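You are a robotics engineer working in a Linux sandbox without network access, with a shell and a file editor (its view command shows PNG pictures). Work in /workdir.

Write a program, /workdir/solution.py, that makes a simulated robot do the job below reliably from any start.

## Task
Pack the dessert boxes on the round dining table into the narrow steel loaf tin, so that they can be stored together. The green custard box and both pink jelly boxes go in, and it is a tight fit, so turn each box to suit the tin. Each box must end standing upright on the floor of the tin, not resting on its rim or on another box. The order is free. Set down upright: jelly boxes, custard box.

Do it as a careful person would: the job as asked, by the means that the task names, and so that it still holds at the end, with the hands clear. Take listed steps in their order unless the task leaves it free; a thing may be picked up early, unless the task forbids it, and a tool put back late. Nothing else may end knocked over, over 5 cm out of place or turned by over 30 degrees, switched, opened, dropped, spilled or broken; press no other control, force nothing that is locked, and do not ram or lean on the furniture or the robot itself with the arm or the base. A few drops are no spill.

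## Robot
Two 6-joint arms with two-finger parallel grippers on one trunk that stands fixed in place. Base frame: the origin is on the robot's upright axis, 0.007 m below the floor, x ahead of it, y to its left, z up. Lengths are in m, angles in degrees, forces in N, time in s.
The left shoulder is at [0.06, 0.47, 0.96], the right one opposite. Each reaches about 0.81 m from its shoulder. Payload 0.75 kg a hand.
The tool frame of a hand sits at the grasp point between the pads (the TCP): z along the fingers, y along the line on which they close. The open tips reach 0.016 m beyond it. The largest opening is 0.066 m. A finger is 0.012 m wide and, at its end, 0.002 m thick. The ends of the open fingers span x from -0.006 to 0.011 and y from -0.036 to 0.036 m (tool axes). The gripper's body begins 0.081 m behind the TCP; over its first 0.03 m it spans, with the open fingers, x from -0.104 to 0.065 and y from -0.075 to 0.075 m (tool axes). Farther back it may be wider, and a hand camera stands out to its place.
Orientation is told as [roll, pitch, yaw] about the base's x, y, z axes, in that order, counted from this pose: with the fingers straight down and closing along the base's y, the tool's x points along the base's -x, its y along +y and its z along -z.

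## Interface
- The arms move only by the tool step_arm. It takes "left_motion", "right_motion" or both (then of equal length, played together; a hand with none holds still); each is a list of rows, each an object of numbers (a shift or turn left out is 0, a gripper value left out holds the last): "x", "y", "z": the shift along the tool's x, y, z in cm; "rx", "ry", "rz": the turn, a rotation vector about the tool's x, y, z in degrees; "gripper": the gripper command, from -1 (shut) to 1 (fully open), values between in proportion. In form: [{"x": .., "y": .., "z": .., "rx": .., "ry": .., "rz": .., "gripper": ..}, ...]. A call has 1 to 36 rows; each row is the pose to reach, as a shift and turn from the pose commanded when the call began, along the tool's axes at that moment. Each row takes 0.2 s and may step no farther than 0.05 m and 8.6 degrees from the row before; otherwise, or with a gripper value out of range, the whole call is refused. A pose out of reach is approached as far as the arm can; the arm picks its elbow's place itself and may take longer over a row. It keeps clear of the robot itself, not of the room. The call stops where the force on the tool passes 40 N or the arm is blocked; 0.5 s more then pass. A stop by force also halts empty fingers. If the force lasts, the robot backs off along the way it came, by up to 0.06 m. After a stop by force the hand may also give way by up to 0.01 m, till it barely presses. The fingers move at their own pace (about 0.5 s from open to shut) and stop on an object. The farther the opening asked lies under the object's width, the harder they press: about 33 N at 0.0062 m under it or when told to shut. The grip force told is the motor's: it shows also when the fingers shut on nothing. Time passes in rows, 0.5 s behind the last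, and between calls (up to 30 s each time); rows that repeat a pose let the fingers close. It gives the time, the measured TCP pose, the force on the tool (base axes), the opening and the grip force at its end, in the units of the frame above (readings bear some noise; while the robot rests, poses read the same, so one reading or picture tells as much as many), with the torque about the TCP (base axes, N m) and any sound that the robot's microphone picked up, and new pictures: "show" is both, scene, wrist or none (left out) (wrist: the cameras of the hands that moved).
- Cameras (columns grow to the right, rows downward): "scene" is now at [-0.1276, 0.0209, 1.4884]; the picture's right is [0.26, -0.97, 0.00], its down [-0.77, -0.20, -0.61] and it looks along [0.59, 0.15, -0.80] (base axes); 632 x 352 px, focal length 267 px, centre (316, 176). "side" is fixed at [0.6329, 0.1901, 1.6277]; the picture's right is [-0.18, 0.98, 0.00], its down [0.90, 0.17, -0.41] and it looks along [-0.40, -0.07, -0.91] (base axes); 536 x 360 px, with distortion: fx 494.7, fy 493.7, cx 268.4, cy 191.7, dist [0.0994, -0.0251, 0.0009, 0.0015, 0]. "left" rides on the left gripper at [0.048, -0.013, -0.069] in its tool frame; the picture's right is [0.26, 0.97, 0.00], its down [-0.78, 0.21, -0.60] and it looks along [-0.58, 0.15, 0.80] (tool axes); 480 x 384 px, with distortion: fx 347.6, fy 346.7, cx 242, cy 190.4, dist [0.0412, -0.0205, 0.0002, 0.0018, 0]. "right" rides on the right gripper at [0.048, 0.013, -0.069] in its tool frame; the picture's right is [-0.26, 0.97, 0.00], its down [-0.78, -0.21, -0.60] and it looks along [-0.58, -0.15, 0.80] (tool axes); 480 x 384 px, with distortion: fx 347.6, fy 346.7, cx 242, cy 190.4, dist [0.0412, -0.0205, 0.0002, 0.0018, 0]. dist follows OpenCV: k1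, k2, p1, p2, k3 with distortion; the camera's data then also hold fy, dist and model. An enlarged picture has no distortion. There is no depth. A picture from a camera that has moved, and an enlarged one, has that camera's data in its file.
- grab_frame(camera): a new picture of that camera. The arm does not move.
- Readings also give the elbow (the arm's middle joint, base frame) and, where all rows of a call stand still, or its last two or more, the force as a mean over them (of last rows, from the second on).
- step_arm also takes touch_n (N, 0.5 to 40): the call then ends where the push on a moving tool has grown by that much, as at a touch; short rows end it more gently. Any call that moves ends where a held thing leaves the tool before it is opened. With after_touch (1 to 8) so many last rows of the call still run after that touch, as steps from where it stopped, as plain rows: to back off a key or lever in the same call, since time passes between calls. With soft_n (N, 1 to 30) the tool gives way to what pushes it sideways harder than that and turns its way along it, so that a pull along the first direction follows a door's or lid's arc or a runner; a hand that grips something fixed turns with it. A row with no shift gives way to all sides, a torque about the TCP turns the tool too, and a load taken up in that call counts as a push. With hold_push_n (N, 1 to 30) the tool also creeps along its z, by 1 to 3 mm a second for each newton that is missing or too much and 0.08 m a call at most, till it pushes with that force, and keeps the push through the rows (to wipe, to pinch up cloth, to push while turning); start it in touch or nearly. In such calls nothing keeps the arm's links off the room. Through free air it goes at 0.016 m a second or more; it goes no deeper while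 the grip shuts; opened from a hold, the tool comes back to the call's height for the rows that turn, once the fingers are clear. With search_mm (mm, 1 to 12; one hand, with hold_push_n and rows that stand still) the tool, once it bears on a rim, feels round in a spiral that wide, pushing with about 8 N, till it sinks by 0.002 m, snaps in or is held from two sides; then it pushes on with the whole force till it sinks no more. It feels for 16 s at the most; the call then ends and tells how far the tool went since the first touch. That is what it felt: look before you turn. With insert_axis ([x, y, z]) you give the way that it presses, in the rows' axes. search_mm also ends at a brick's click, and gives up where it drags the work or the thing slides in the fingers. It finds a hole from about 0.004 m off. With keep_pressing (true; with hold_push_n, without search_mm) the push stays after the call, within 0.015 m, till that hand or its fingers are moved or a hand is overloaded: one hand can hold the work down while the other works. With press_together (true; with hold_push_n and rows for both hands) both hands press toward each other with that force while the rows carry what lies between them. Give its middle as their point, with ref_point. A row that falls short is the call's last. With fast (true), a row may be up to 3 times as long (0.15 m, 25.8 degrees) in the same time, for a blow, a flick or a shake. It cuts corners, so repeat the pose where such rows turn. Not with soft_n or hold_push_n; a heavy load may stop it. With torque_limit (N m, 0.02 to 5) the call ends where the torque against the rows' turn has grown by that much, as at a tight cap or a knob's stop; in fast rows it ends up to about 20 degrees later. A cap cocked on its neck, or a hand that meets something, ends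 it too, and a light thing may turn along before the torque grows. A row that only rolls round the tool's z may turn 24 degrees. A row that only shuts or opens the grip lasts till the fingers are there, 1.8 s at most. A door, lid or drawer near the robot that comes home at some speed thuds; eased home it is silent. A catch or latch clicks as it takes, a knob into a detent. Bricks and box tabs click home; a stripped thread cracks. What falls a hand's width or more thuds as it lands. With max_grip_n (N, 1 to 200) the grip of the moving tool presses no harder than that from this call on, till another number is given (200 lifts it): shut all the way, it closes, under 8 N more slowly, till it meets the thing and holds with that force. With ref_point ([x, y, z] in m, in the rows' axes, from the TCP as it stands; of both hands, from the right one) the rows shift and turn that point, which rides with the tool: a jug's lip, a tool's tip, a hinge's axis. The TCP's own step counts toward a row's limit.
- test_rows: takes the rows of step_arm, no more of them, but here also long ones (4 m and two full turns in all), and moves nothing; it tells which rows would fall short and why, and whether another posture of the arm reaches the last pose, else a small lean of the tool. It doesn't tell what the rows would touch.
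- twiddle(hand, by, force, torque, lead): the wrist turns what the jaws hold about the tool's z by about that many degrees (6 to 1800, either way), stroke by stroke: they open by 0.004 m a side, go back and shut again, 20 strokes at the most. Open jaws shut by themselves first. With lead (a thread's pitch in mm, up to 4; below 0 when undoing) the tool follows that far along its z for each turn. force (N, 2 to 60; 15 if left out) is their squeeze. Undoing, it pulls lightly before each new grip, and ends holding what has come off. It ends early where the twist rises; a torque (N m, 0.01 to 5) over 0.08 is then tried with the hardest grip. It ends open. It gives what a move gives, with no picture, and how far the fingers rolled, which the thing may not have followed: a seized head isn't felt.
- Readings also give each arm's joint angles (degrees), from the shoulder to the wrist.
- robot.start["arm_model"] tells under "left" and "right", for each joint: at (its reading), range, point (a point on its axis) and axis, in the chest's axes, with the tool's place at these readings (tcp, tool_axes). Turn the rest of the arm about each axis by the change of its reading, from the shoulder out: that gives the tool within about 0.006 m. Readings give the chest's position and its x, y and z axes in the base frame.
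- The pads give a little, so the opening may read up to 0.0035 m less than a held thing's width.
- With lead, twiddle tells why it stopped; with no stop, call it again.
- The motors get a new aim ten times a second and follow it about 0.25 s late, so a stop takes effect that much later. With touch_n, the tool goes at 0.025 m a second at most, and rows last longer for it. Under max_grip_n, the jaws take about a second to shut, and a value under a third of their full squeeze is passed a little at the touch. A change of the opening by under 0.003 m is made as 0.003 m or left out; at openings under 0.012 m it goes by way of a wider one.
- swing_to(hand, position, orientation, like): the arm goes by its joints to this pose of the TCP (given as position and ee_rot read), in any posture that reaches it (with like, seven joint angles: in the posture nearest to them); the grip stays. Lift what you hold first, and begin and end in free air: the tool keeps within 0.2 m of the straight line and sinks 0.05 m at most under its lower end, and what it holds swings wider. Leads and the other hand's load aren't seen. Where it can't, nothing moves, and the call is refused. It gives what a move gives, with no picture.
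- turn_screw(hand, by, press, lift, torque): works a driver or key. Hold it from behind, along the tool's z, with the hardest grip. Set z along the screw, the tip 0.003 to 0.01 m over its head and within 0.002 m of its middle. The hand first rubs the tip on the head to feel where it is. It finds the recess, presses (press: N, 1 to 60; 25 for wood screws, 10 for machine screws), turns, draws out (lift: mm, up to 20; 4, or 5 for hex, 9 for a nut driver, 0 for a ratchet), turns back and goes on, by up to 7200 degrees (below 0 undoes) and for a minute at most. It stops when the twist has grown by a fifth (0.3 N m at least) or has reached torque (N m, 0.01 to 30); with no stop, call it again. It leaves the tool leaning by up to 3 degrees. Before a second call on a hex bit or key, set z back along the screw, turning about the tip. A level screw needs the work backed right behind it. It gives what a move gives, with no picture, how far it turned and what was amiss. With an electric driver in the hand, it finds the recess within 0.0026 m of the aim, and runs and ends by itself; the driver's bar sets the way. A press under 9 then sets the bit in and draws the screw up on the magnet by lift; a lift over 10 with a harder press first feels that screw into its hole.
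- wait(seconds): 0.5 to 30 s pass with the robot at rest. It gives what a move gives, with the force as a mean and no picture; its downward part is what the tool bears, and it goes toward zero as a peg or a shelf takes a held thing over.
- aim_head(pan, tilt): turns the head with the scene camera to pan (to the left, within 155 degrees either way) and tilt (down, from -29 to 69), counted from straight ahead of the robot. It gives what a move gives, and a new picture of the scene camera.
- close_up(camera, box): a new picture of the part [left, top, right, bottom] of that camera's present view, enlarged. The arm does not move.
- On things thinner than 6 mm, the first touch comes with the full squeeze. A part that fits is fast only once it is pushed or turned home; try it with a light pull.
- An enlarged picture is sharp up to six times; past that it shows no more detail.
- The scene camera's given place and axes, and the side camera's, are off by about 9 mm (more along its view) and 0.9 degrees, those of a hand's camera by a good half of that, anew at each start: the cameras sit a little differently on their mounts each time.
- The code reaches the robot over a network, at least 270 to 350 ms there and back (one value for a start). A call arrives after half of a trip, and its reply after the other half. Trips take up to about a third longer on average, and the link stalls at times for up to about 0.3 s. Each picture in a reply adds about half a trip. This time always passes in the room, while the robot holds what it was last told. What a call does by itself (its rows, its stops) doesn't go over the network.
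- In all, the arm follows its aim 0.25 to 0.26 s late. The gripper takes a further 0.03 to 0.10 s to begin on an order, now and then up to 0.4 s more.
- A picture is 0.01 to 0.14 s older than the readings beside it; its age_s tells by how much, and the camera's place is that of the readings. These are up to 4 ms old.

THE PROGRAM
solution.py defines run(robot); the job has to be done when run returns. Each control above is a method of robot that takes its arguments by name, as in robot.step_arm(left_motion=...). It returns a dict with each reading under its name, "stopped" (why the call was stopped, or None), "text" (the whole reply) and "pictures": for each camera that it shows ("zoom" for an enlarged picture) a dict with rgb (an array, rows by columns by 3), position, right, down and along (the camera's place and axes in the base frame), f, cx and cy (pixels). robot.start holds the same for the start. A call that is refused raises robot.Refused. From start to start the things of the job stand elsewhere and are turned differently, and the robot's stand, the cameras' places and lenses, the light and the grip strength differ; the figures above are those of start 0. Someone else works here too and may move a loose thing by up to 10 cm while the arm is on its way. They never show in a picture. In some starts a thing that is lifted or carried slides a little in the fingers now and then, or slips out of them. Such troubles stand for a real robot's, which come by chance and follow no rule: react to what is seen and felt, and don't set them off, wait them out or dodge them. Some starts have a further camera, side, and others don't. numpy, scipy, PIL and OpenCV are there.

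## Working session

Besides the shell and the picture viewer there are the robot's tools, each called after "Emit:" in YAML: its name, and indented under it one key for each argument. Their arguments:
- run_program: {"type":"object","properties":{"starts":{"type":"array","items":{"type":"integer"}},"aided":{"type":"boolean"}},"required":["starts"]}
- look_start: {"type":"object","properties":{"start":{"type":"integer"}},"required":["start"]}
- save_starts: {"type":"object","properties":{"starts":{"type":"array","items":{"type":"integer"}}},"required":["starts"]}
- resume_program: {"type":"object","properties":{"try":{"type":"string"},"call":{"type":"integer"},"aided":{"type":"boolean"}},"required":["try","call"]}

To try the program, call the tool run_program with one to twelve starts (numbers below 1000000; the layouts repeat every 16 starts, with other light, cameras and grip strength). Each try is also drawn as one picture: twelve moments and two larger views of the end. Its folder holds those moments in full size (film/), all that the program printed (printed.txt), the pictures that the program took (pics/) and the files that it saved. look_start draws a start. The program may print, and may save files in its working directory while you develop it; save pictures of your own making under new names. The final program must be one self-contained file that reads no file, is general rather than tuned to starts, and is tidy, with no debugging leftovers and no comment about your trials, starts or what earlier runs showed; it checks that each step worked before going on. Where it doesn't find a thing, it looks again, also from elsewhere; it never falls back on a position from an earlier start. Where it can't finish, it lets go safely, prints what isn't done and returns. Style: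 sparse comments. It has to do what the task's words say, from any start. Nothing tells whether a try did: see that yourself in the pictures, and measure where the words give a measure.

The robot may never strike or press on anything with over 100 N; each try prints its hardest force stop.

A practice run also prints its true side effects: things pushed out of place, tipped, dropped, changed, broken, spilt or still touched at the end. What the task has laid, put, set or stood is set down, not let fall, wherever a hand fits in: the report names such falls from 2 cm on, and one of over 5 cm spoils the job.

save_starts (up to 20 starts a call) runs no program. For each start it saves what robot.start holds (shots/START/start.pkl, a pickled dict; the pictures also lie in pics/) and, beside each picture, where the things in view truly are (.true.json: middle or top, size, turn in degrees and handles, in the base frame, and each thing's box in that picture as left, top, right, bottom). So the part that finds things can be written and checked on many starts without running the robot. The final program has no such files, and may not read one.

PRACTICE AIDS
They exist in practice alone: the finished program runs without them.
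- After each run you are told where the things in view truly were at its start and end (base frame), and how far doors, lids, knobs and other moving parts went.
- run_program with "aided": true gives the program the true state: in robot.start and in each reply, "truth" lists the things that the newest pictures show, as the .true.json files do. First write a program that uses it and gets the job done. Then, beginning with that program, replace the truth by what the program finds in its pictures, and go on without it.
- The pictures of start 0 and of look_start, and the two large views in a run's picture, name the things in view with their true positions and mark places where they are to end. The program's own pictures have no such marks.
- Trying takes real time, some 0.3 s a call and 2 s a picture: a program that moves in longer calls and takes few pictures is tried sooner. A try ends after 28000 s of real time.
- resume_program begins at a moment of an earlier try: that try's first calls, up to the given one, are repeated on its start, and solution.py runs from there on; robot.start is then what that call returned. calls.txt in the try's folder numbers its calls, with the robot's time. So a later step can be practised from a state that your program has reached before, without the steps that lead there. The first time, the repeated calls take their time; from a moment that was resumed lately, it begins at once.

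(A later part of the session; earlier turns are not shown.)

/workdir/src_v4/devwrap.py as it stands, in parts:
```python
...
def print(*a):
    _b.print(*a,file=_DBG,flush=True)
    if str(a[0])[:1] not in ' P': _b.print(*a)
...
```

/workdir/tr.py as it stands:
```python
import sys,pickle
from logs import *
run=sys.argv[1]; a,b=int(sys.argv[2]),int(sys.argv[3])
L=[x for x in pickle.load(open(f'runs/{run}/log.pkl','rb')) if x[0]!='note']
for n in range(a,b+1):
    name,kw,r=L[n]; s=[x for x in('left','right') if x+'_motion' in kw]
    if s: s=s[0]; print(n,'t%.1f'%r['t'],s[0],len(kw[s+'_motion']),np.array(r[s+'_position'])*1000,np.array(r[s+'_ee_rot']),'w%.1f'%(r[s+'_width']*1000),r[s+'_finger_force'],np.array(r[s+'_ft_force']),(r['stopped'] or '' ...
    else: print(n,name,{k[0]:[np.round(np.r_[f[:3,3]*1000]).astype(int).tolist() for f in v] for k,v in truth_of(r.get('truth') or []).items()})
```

```bash
cd /workdir && cut -c1-200 runs/032_start66661/dbg.txt | head -220
```

```text
 #5 tin <431 112 785 y93.0> 1 8
 #6 box custard <557 178 817 y92.9> 0.999 0.168
 #7 box jelly <493 -106 794 y3.0> 1 0.473
 #8 box jelly <471 335 795 y-176.6> 0.987 0.29
 #8 PLAN jelly 1.76 left 180 0 0.018 0 1 <427 184 799 y-177.0>
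 #10 sight [-1.5 8.3 -4.0|3.1 -0.6 -0.7] 0.967 4.89
 #11 moved [0.5 0.3 -0.5|0.2 -0.1 -0.1] 0.977 6.89
 #13 approach 0.053 [-1.1 -1.7 -1.0|-0.2 -0.1 -0.2] 1 2.92 0.0964
 #15 approach 0.048 [-0.2 -0.3 -0.5|-0.2 -0.2 -0.1] 1 2.88 0.0952
 #19 approach 0 [-1.1 -2.5 0.5|-0.3 -0.1 -0.4] 1 4 0.0802
 #19 bias [4.2 -2.4 5.1|-2.4 1.0 1.4]
 #21 hold [0.5 1.3 -1.0|-1.4 -0.6 -0.3] 1 4 0.0272
 #23 tin <431 112 785 y93.0> 1 8
 #24 box custard <558 178 816 y93.0> 1 0.197
 #25 box jelly <494 -106 793 y3.0> 1 0.48
 #27 hold [-2.3 0.7 -23.3|0.5 0.1 1.1] 1 3.17 0.0271
 #33 hold [0.2 0.5 -0.2|0.6 -0.2 0.0] 1 3.17 0.0271
 #35 lower 0.0191 [-0.5 0.1 0.1|0.4 0.1 0.1]
 #36 lower 0.012 [1.5 -2.3 0.2|-0.3 -0.6 0.3]
 #37 hold [0.1 0.2 -0.1|0.3 -0.1 -0.1] 1 3.17 0.0271
 #46 touch 11.9 10.1 7.6 6.3 1.9 0.1 -1.1 -1.2 -1.1 [3.9 -2.5 -1.1|-0.2 -1.0 0.1]
Looking again: the jelly box has slid down in the fingers
 #54 tin <431 112 785 y93.0> 1 8
 #55 box custard <557 178 817 y93.0> 0.999 0.197
 #56 box jelly <493 -106 794 y3.0> 1 0.471
 #57 box jelly <471 334 795 y-176.6> 0.987 0.268
 #57 PLAN jelly 1.78 left 180 0 0.018 0 1 <427 184 799 y-177.0>
 #59 sight [4.1 5.1 0.3|2.5 0.3 -0.8] 0.977 6.08
 #60 moved [0.4 0.2 -0.6|0.2 -0.1 -0.0] 0.984 7.05
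 #62 approach 0.053 [-2.9 -0.8 -0.7|-0.0 -0.0 0.1] 1 2.88 0.0936
 #65 approach 0.048 [-0.3 -0.4 0.3|0.0 -0.3 -0.1] 1 2.92 0.0943
 #67 approach 0 [-1.1 -2.6 0.0|-0.2 -0.8 -0.6] 1 3.92 0.0824
 #69 approach 0 [0.2 -0.2 0.2|-0.1 -0.0 0.1] 1 4 0.0809
 #69 bias [4.0 -2.3 5.0|-2.2 0.9 1.2]
 #71 hold [0.5 -0.7 -0.4|0.2 -0.6 -0.2] 1 4 0.0271
 #73 tin <431 112 785 y93.0> 1 8
 #74 box custard <558 178 816 y93.0> 0.999 0.208
 #75 box jelly <493 -106 794 y3.0> 1 0.463
 #77 hold [0.0 0.1 -0.0|0.1 -0.0 -0.0] 1 4 0.0271
 #80 hold [-0.8 0.4 0.2|0.5 -0.2 0.2] 1 4 0.0271
 #81 rim [-0.8 -0.1 0.0|0.0 -0.0 0.1] 0.992 7.17
 #81 held [-1.7 0.4 0.2|0.6 1.5 0.2] 0.99 4.5 off [-1.9 0.1 -1.4|1.1 1.3 0.5]
 #86 hold [0.4 0.2 -0.1|0.2 0.6 0.3] 1 4 0.0271
 #87 rim [-1.3 -0.1 0.0|0.0 -0.0 0.5] 0.994 7
 #87 held [-2.1 0.3 0.1|0.6 0.9 0.1] 0.988 4.54 off [-1.6 1.5 -2.0|0.6 0.5 -0.1]
 #88 lower 0.0734 [1.4 -0.4 2.7|-0.0 -0.1 -0.1]
 #89 lower 0.0623 [1.5 -0.0 -0.2|-0.0 -0.2 -0.1]
 #90 lower 0.0511 [0.3 -0.8 0.4|-0.1 0.2 0.0]
 #91 lower 0.04 [-1.0 0.3 -0.9|-0.2 0.2 -0.1]
 #92 hold [-0.0 -0.4 0.2|-0.5 -0.1 -0.0] 1 4 0.0271
 #93 lower 0.0303 [0.0 -0.1 1.0|-0.3 0.0 -0.1]
 #94 lower 0.0211 [-0.6 -0.5 -0.3|-0.0 0.0 -0.1]
 #95 lower 0.012 [0.7 -0.1 -0.6|0.2 -0.1 0.3]
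 #96 hold [0.2 0.4 -7.5|-0.3 2.4 -0.1] 1 4 0.0271
 #100 touch 3.5 1.3 0.1 -0.2 -0.7 [2.2 -0.9 -0.7|-0.4 1.9 0.3]
 #108 tin <431 112 785 y93.0> 0.988 8
 #109 box custard <557 178 817 y93.0> 1 0.197
 #110 box jelly <494 -106 793 y3.0> 1 0.495
 #111 box jelly <423 185 803 y-177.0> 0.995 0.768
 #111 PLAN jelly 12.1 right 180 -10 0.018 0 None <320 -60 795 y-42.0>
 #113 sight [9.6 5.4 0.8|0.4 -1.1 -0.4] 1 4
 #114 moved [1.9 -0.2 -1.8|0.1 -0.1 -0.0] 0.989 7
 #117 approach 0.053 [-0.5 -1.0 0.3|-0.0 -0.0 -0.2] 1 3.88 0.051
 #119 approach 0.048 [0.0 0.0 -0.2|0.1 -0.2 -0.1] 0.997 3.54 0.0517
 #123 approach 0 [0.0 -0.8 -0.1|-0.2 1.4 0.4] 1 3.21 0.0451
 #123 bias [-6.3 -5.8 4.2|-0.3 -0.0 0.3]
 #125 hold [-1.7 0.6 -0.9|-0.8 1.3 0.4] 1 3.42 0.0271
 #127 tin <431 112 785 y92.9> 0.987 8
 #128 box custard <557 178 817 y93.0> 1 0.196
 #129 box jelly <422 185 803 y-177.0> 0.998 0.733
 #132 hold [-0.1 -0.1 -0.0|-0.1 0.2 0.1] 1 3.42 0.0271
 #137 hold [-0.0 -0.3 0.2|-0.4 -0.2 0.1] 1 3.42 0.0271
 #138 rim [-0.3 -0.0 0.0|0.0 -0.0 -0.0] 1 5.08
 #138 held [3.0 3.4 -0.1|-0.2 -1.4 -0.3] 1 2.97 off [3.3 2.9 -1.4|-0.9 -1.7 -0.6]
 #139 hold [-0.1 -0.1 -0.0|-0.1 0.1 -0.0] 1 3.42 0.0271
 #140 lower 0.0193 [-0.1 -0.1 -3.3|0.1 0.6 -0.2]
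 #141 lower 0.012 [1.7 -0.8 2.4|0.1 -0.0 0.3]
 #142 hold [0.0 0.0 -0.0|0.0 -0.0 0.0] 1 3.42 0.0271
 #152 touch 14.1 14.3 11.6 9.4 7.3 3.8 1.3 -0.8 -1.8 -1.8 -2.1 [1.8 1.7 -2.1|0.5 -0.6 0.4]
 #160 tin <431 112 785 y92.9> 0.988 8
 #161 box custard <558 178 816 y93.1> 1 0.21
 #162 box jelly <321 -59 793 y-41.7> 0.978 0.0613
 #163 box jelly <423 185 803 y-177.0> 0.998 0.729
 #163 PLAN jelly 7.95 left 180 -15 0.003 0 -1 <435 39 799 y2.9>
 #166 sight [12.3 -4.7 -0.3|-0.8 -2.5 0.2] 1 4
 #167 moved [0.7 -0.0 -1.4|0.3 0.1 0.1] 0.978 8.26
 #170 approach 0.038 [-3.0 -0.5 -0.1|-0.2 0.0 -0.5] 1 4 0.0462
 #172 approach 0.033 [-0.3 -0.0 0.1|-0.1 -0.0 -0.1] 1 4 0.0455
 #175 approach 0 [-1.8 -0.3 -0.1|-0.0 0.2 -0.1] 1 4 0.0469
 #178 approach 0 [0.1 -0.0 -0.0|0.3 0.2 -0.1] 1 3.71 0.0468
 #178 bias [-3.1 2.6 5.6|0.9 2.1 0.6]
 #180 hold [-1.0 0.8 -0.5|1.5 -0.0 -0.0] 1 3.88 0.0272
 #182 box custard <558 178 816 y93.0> 1 0.193
 #185 hold [0.0 0.4 -0.1|0.7 -0.0 0.1] 0.996 3.88 0.0272
!! 186 ['stopped in row 6 (left hand): the held thing left the tool; the commanded pose is now the measured one']
Looking again: stopped in row 6 (left hand): the held thing left the tool; the commanded pose is now the measured one
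 #191 tin <431 112 785 y92.9> 0.988 8
 #192 box custard <558 178 816 y93.0> 1 0.207
 #193 box jelly <359 -101 766 y151.5> 0.893 89.9
 #194 box jelly <423 185 803 y-177.0> 0.997 0.719
 #194 PLAN custard 2.69 left 0 -25 0.018 0 0 <431 112 819 y92.9>
 #196 sight [-2.6 6.9 -1.7|0.4 -1.5 0.6] 1 4
 #197 moved [-1.2 -0.4 1.0|0.1 -0.1 -0.1] 0.992 5.67
 #199 approach 0.053 [-1.6 -1.6 -0.8|0.5 -0.1 -0.5] 1 4 0.0581
 #201 approach 0.048 [-0.0 0.0 -0.0|0.4 0.0 -0.1] 1 3.96 0.0611
 #206 approach 0 [-1.6 -1.9 0.3|0.3 0.1 -0.2] 1 2.08 0.0541
 #209 approach 0 [0.2 -0.2 0.2|-0.0 -0.0 0.1] 0.985 2.04 0.0542
 #209 bias [3.7 -0.3 7.6|-1.5 1.6 0.1]
 #211 hold [0.2 1.7 -1.4|0.3 -0.4 -0.2] 0.943 2.04 0.047
 #213 tin <431 112 785 y93.0> 0.982 8
 #214 box jelly <359 -101 766 y151.5> 0.894 89.9
 #215 box jelly <423 185 802 y-177.0> 0.999 0.439
 #218 hold [0.1 0.0 0.0|0.1 -0.1 0.0] 0.936 2.04 0.047
 #222 hold [0.1 -0.4 0.3|-0.3 -0.1 0.1] 0.939 2.04 0.047
 #223 rim [-1.1 -0.1 0.0|0.0 -0.0 -0.1] 1 6.67
 #223 held [-3.7 -0.5 0.0|1.1 0.5 -0.5] 0.938 4.75 off [-2.0 -0.8 -0.6|0.6 0.5 -0.3]
 #228 hold [-0.0 0.1 -0.2|0.1 -0.1 -0.1] 0.942 2.04 0.047
 #229 rim [-0.8 -0.1 0.0|0.0 -0.0 -0.1] 1 6.67
 #229 held [-3.1 -0.4 -0.1|0.2 0.3 -0.3] 0.938 4.54 off [2.1 -0.9 -0.2|-1.1 -0.5 -0.0]
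 #230 lower 0.0965 [0.5 1.0 4.1|-0.0 -0.2 0.2]
 #231 lower 0.0852 [-0.7 0.4 0.5|0.2 -0.2 0.3]
 #232 lower 0.0739 [-1.5 -0.2 0.2|-0.1 0.3 -0.4]
 #233 lower 0.0626 [1.1 -1.5 -0.4|0.1 -0.1 -0.0]
 #234 lower 0.0513 [-0.3 -0.7 0.3|-0.2 -0.0 0.3]
 #235 lower 0.04 [-0.6 -0.9 -0.1|0.0 0.1 -0.2]
 #236 hold [0.3 -1.3 -4.7|-2.1 -0.2 -0.0] 0.968 3.04 0.047
 #237 lower 0.0235 [-0.8 3.0 -2.4|0.1 0.3 -0.3]
 #238 lower 0.012 [0.7 0.1 2.1|0.2 -0.1 0.1]
 #239 hold [4.4 -8.8 10.0|-0.7 0.9 -0.1] 0.977 1.88 0.047
 #251 touch 23.9 21.7 21.3 18.5 13.6 11.3 10.6 10.2 10.1 10.1 10 9.9 9.8 [9.1 -13.6 9.8|-2.0 -0.0 0.7]
 #253 hold [1.4 -2.2 2.6|-0.5 -0.3 0.0] 0.955 1.79 0.0471
 #256 hold [-5.3 10.9 -11.8|1.2 -1.2 -0.1] 0.963 2.92 0.047
 #259 hold [0.1 0.1 -0.2|0.1 -0.1 -0.0] 0.969 2.92 0.047
 #260 lower 0.0208 [-1.5 -0.1 0.5|0.0 -0.1 0.2]
 #261 lower 0.012 [-1.0 0.4 -2.3|0.0 0.3 -0.2]
 #262 hold [-0.1 0.2 -0.3|-0.2 0.1 -0.1] 0.97 2.96 0.047
 #266 touch 8.9 5.1 3.5 3.9 2.8 [0.9 0.8 2.8|-0.2 0.2 -0.1]
Looking again: the custard box does not get down to the floor
 #274 tin <431 111 785 y93.0> 0.987 8
 #275 box custard <557 178 816 y92.6> 1 0.192
 #276 box jelly <359 -101 766 y151.5> 0.898 89.9
 #277 box jelly <423 184 803 y-177.0> 0.998 0.722
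 #277 PLAN custard 2.6 left 0 -25 0.018 0 0 <431 111 819 y93.0>
 #279 sight [1.5 2.5 1.1|-0.0 -1.3 0.6] 1 4
 #280 moved [-1.5 -0.5 1.2|0.1 -0.1 -0.1] 1 5.67
 #282 approach 0.053 [-1.9 -0.8 -2.1|0.7 0.0 -0.5] 1 4 0.0588
 #284 approach 0.048 [-0.3 -0.6 0.2|0.4 -0.1 -0.1] 1 3.92 0.0606
 #288 approach 0 [-1.5 -1.3 0.4|0.4 0.1 -0.2] 1 2.12 0.0539
 #288 bias [4.0 -0.8 7.9|-1.4 1.3 0.1]
 #290 hold [1.6 1.1 -0.8|0.5 0.0 0.0] 0.951 2.17 0.0471
 #292 tin <431 111 785 y93.0> 0.985 8
 #293 box jelly <360 -101 765 y151.3> 0.894 89.9
 #294 box jelly <423 185 802 y-176.8> 0.999 0.419
 #297 hold [-0.1 -0.1 0.0|-0.3 0.0 0.0] 0.951 2.17 0.047
 #301 hold [-0.0 -0.3 0.2|-0.4 0.0 0.1] 0.95 2.12 0.047
 #302 rim [-0.7 -0.2 0.0|0.0 -0.0 -0.1] 1 6.67
 #302 held [-4.0 -0.5 -0.1|0.7 0.6 -0.4] 0.975 4.75 off [-4.1 -0.4 -2.1|0.1 0.7 -0.5]
 #305 hold [0.0 -0.5 0.2|-0.6 0.1 0.3] 0.951 2.17 0.047
 #306 rim [-0.7 -0.2 0.0|0.0 -0.0 -0.1] 1 6.67
 #306 held [-4.0 0.8 -0.3|1.0 0.4 -0.4] 0.94 4.58 off [1.4 0.2 -0.8|-0.4 -0.4 0.6]
 #307 lower 0.096 [2.6 0.6 5.1|-0.2 -0.5 0.2]
 #308 lower 0.0848 [1.4 -0.8 -2.2|-0.3 0.1 0.1]
 #309 lower 0.0736 [0.6 0.6 0.2|0.1 0.2 0.2]
 #310 lower 0.0624 [-1.6 -0.3 0.2|0.2 0.2 0.2]
 #311 lower 0.0512 [-0.0 -1.2 0.9|-0.1 -0.4 0.0]
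 #312 lower 0.04 [-1.8 0.1 -1.0|0.2 0.2 -0.4]
 #313 hold [-0.1 0.4 -0.2|0.4 0.0 -0.3] 0.95 2.12 0.047
 #314 lower 0.0297 [1.2 0.2 0.8|-0.2 0.3 -0.3]
 #315 lower 0.0209 [-0.6 0.2 0.2|0.0 -0.1 0.1]
 #316 lower 0.012 [-0.4 -0.3 -1.0|0.1 -0.0 -0.0]
 #317 hold [-0.1 0.1 -0.2|0.1 0.1 -0.1] 0.927 2.17 0.047
 #325 touch 10.6 8.8 7 4 2 0.4 -0.1 -0.7 -0.8 [1.1 -2.7 -0.8|-0.4 -0.2 0.1]
 #333 tin <431 111 785 y93.0> 0.929 8
 #334 box custard <432 109 821 y93.9> 0.983 0.189
 #335 box jelly <359 -101 766 y151.5> 0.896 89.9
 #336 box jelly <423 185 801 y-176.8> 0.999 0.183
 #341 tin <430 111 785 y92.9> 0.931 8
 #342 box custard <430 109 821 y93.9> 0.998 0.309
 #343 box jelly <358 -100 765 y151.5> 0.9 90
 #344 box jelly <423 185 800 y-176.8> 1 0.0571
 #353 tin <432 111 785 y93.0> 0.897 8
 #354 box custard <433 109 821 y93.8> 0.986 0.121
 #355 box jelly <360 -101 766 y151.3> 0.899 90
 #356 box jelly <424 185 801 y-176.8> 0.989 0.204
 #367 tin <431 111 785 y93.0> 0.928 8
 #368 box custard <432 109 821 y93.8> 0.987 0.164
 #369 box jelly <359 -101 766 y151.5> 0.893 90
 #370 box jelly <423 185 801 y-176.8> 0.999 0.167
Not done: 1 jelly box(es) not standing in the tin.
cpu 103
```

View /workdir/runs/032_start66661/film.png

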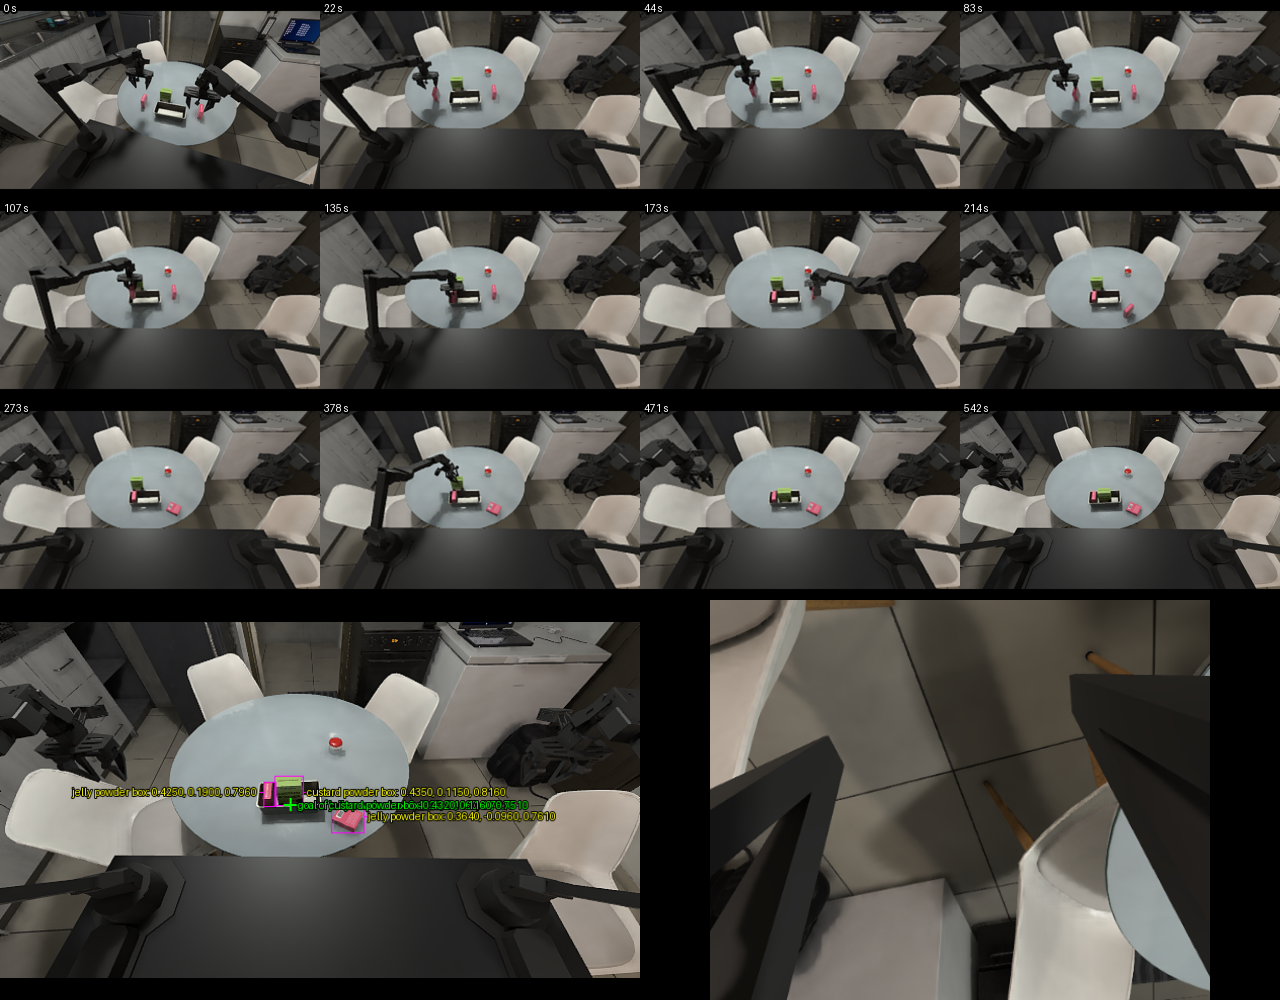

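```bash
cd /workdir && python3 tr.py 032_start66661 176 192; python3 - <<'E'
import pickle
L=[x for x in pickle.load(open('/workdir/runs/032_start66661/log.pkl','rb')) if x[0]!='note']
print(L[186][2]['text']); 
for r in L[186][1]['left_motion']: print({k:round(v,2) for k,v in r.items()})
E
echo; python3 tr.py 032_start3011 165 171; grep -n "" runs/032_start3011/dbg.txt | sed -n '/#15[0-9]/,/#18[0-9]/p' | cut -c1-150 | head -40
```

```text
176 t243.7 l 2 [321.3 -59.5 830.4] [ -1.   17.1 137.9] w66.0 0.0 [-8.7 24.8  0.2] 
177 t244.9 l 2 [322.3 -61.6 831.6] [ -0.7  17.3 137.5] w66.0 0.0 [-5.3 10.5  3. ] 
178 grab_frame {'j': [[425, 191, 796], [324, -54, 792]], 'c': [[558, 185, 812]], 't': [[432, 117, 782]]}
179 t248.1 l 1 [322.7 -62.7 832. ] [ -0.3  17.5 137.7] w27.2 14.1 [-8.5 20.   1.1] 
180 grab_frame {'j': [[425, 191, 796], [324, -55, 792]], 'c': [[558, 185, 812]], 't': [[432, 117, 782]]}
181 close_up {'j': [[425, 191, 796], [324, -55, 792]], 'c': [[558, 185, 812]], 't': [[432, 117, 782]]}
182 close_up {'j': [[425, 191, 796], [324, -55, 792]], 'c': [[558, 185, 812]], 't': [[432, 117, 782]]}
183 t252.3 l 8 [322.5 -59.1 912.6] [ -1.2  16.8 137.6] w27.2 13.8 [-2.4  4.8 -9.8] 
184 t253.5 l 2 [322.4 -64.4 923.3] [ -0.2  17.6 137.5] w27.2 13.7 [ 3.1 -8.5 -6.4] 
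185 grab_frame {'j': [[425, 191, 796], [323, -57, 884]], 'c': [[558, 185, 812]], 't': [[432, 117, 782]]}
186 t256.8 l 9 [401.9   2.8 929.9] [  2.9  18.6 169.2] w0.0 10.1 [  8.5 -13.8   4.4] stopped in row 6 
187 t257.8 l 1 [401.9   2.8 929.9] [  2.9  18.6 169.2] w0.0 10.2 [  9.2 -13.5   5.7] 
188 t264.7 l 30 [ 278.4  470.  1061.8] [-1.1 -0.6 -0.3] w0.0 9.4 [10.8 -0.1  6.2] 
189 t266.1 l 1 [ 277.9  470.1 1061.8] [-1.1 -0.4  0.1] w65.6 0.1 [9.6 0.2 4.2] 
190 close_up {'j': [[425, 191, 796], [364, -96, 761]], 'c': [[558, 185, 812]], 't': [[432, 117, 782]]}
191 close_up {'j': [[425, 191, 796], [364, -96, 761]], 'c': [[558, 185, 812]], 't': [[432, 117, 782]]}
192 close_up {'j': [[425, 191, 796], [364, -96, 761]], 'c': [[558, 185, 812]], 't': [[432, 117, 782]]}
t: 256.8
left_position: [0.4019, 0.0028, 0.9299]
left_ee_rot: [2.9, 18.6, 169.2]
left_ft_force: [8.5, -13.8, 4.4]
left_torque: [0.31, 0.23, 0.08]
left_width: 0.0
left_finger_force: 10.1
left_joint angles: [57.7, 37.5, 0.0, 60.7, -12.4, 67.2, -130.3]
left_elbow: [0.1832, 0.276, 1.1621]
right_position: [0.2838, -0.4683, 1.0689]
right_ee_rot: [2.7, -0.1, 0.0]
right_ft_force: [-4.3, -0.4, -2.2]
right_torque: [-0.01, -0.17, 0.0]
right_width: 0.066
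right_finger_force: 0.1
right_joint angles: [-2.0, -25.6, 0.0, 113.3, 2.7, 92.4, -1.9]
right_elbow: [-0.0159, -0.4668, 1.2558]
left joints allow a turn about the tool's z of: [40.0, -300.0]
chest position: [0.0002, 0.0001, 0.9602]
chest axes: [[1.0, 0.0, 0.0], [0.0, 1.0, 0.0], [0.0, 0.0, 1.0]]
head pan, tilt: [0.0, 52.0]
stopped in row 6 (left hand): the held thing left the tool; the commanded pose is now the measured one
{'x': -0.3, 'y': -0.06, 'z': 0.47, 'rx': 0.15, 'ry': -0.39, 'rz': 0.08}
{'x': 0.01, 'y': -2.23, 'z': 0.34, 'rx': 1.66, 'ry': -0.1, 'rz': -6.14}
{'x': 0.25, 'y': -4.41, 'z': 0.37, 'rx': 3.26, 'ry': 0.08, 'rz': -12.33}
{'x': 0.49, 'y': -6.59, 'z': 0.4, 'rx': 4.88, 'ry': 0.3, 'rz': -18.52}
{'x': 0.67, 'y': -8.8, 'z': 0.42, 'rx': 6.64, 'ry': 0.38, 'rz': -24.72}
{'x': 0.91, 'y': -10.97, 'z': 0.45, 'rx': 8.31, 'ry': 0.71, 'rz': -30.89}
{'x': 1.1, 'y': -13.13, 'z': 1.04, 'rx': 10.18, 'ry': 0.77, 'rz': -37.0}
{'x': 0.94, 'y': -15.35, 'z': 1.94, 'rx': 12.44, 'ry': 0.36, 'rz': -43.0}
{'x': 0.94, 'y': -15.35, 'z': 1.94, 'rx': 12.44, 'ry': 0.36, 'rz': -43.0}

165 close_up {'j': [[424, 7, 808], [422, -138, 808]], 'c': [[567, -20, 824]], 't': [[425, -67, 794]]}
166 close_up {'j': [[424, 7, 808], [422, -138, 808]], 'c': [[567, -20, 824]], 't': [[425, -67, 794]]}
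167 close_up {'j': [[424, 7, 808], [422, -138, 808]], 'c': [[567, -20, 824]], 't': [[425, -67, 794]]}
168 t242.0 r 9 [565.1 -10.9 971.3] [  4.   47.9 -99.6] w46.9 15.4 [ -3.5  -2.  -11.7] 
169 t243.3 r 2 [563.7 -13.1 980.7] [  5.1  48.2 -98.5] w46.9 14.9 [-27.4 -17.9  -8.2] stopped in row 2 
170 t244.3 r 1 [563.8 -13.1 980.7] [  5.1  48.2 -98.5] w46.9 15.5 [-17.  -11.5  -3.8] 
171 t246.5 r 7 [562.7 -11.6 970.4] [  4.2  48.7 -99.4] w46.9 14.8 [6.5 3.5 2.5] 
83: #152 approach 0.048 [-0.5 0.2 0.7|-0.3 -0.2 0.3] 1 4 0.0409
84: #156 approach 0 [-2.5 0.5 -0.6|-0.3 -0.0 0.2] 1 1.67 0.0347
85: #161 approach 0 [-0.2 0.1 0.5|-0.0 0.0 0.1] 1 1.58 0.0355
86: #161 bias [14.1 -9.0 0.1|1.9 2.7 -1.3]
87: #163 hold [-0.0 0.0 -0.9|0.0 -0.0 0.2] 0.996 1.62 0.0469
88: #165 tin <432 -69 791 y89.3> 0.959 8
89: #166 box jelly <427 -140 808 y-1.0> 1 0.276
90: #167 box jelly <430 6 809 y179.6> 1 0.489
91:!! 169 ['stopped in row 2 (right hand): the force on the tool passed its limit at 40 N (the readings are from after the stop); the commanded pose i
92: #174 hold [0.0 -0.1 -0.2|-0.1 0.0 0.2] 0.996 1.62 0.0469
93: #175 lower 0.0196 [-1.2 0.2 -0.4|0.1 -0.0 0.0]
94: #176 lower 0.012 [-1.6 -0.7 -2.6|-0.3 0.6 0.0]
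95: #177 hold [0.1 -0.3 -0.6|-0.1 0.0 0.1] 0.999 1.62 0.0469
96: #185 touch 8.7 7.2 7.8 5 2.8 0.6 -1.3 -1.3 -1.7 [1.6 1.6 -1.7|0.3 -0.0 -0.0]
```

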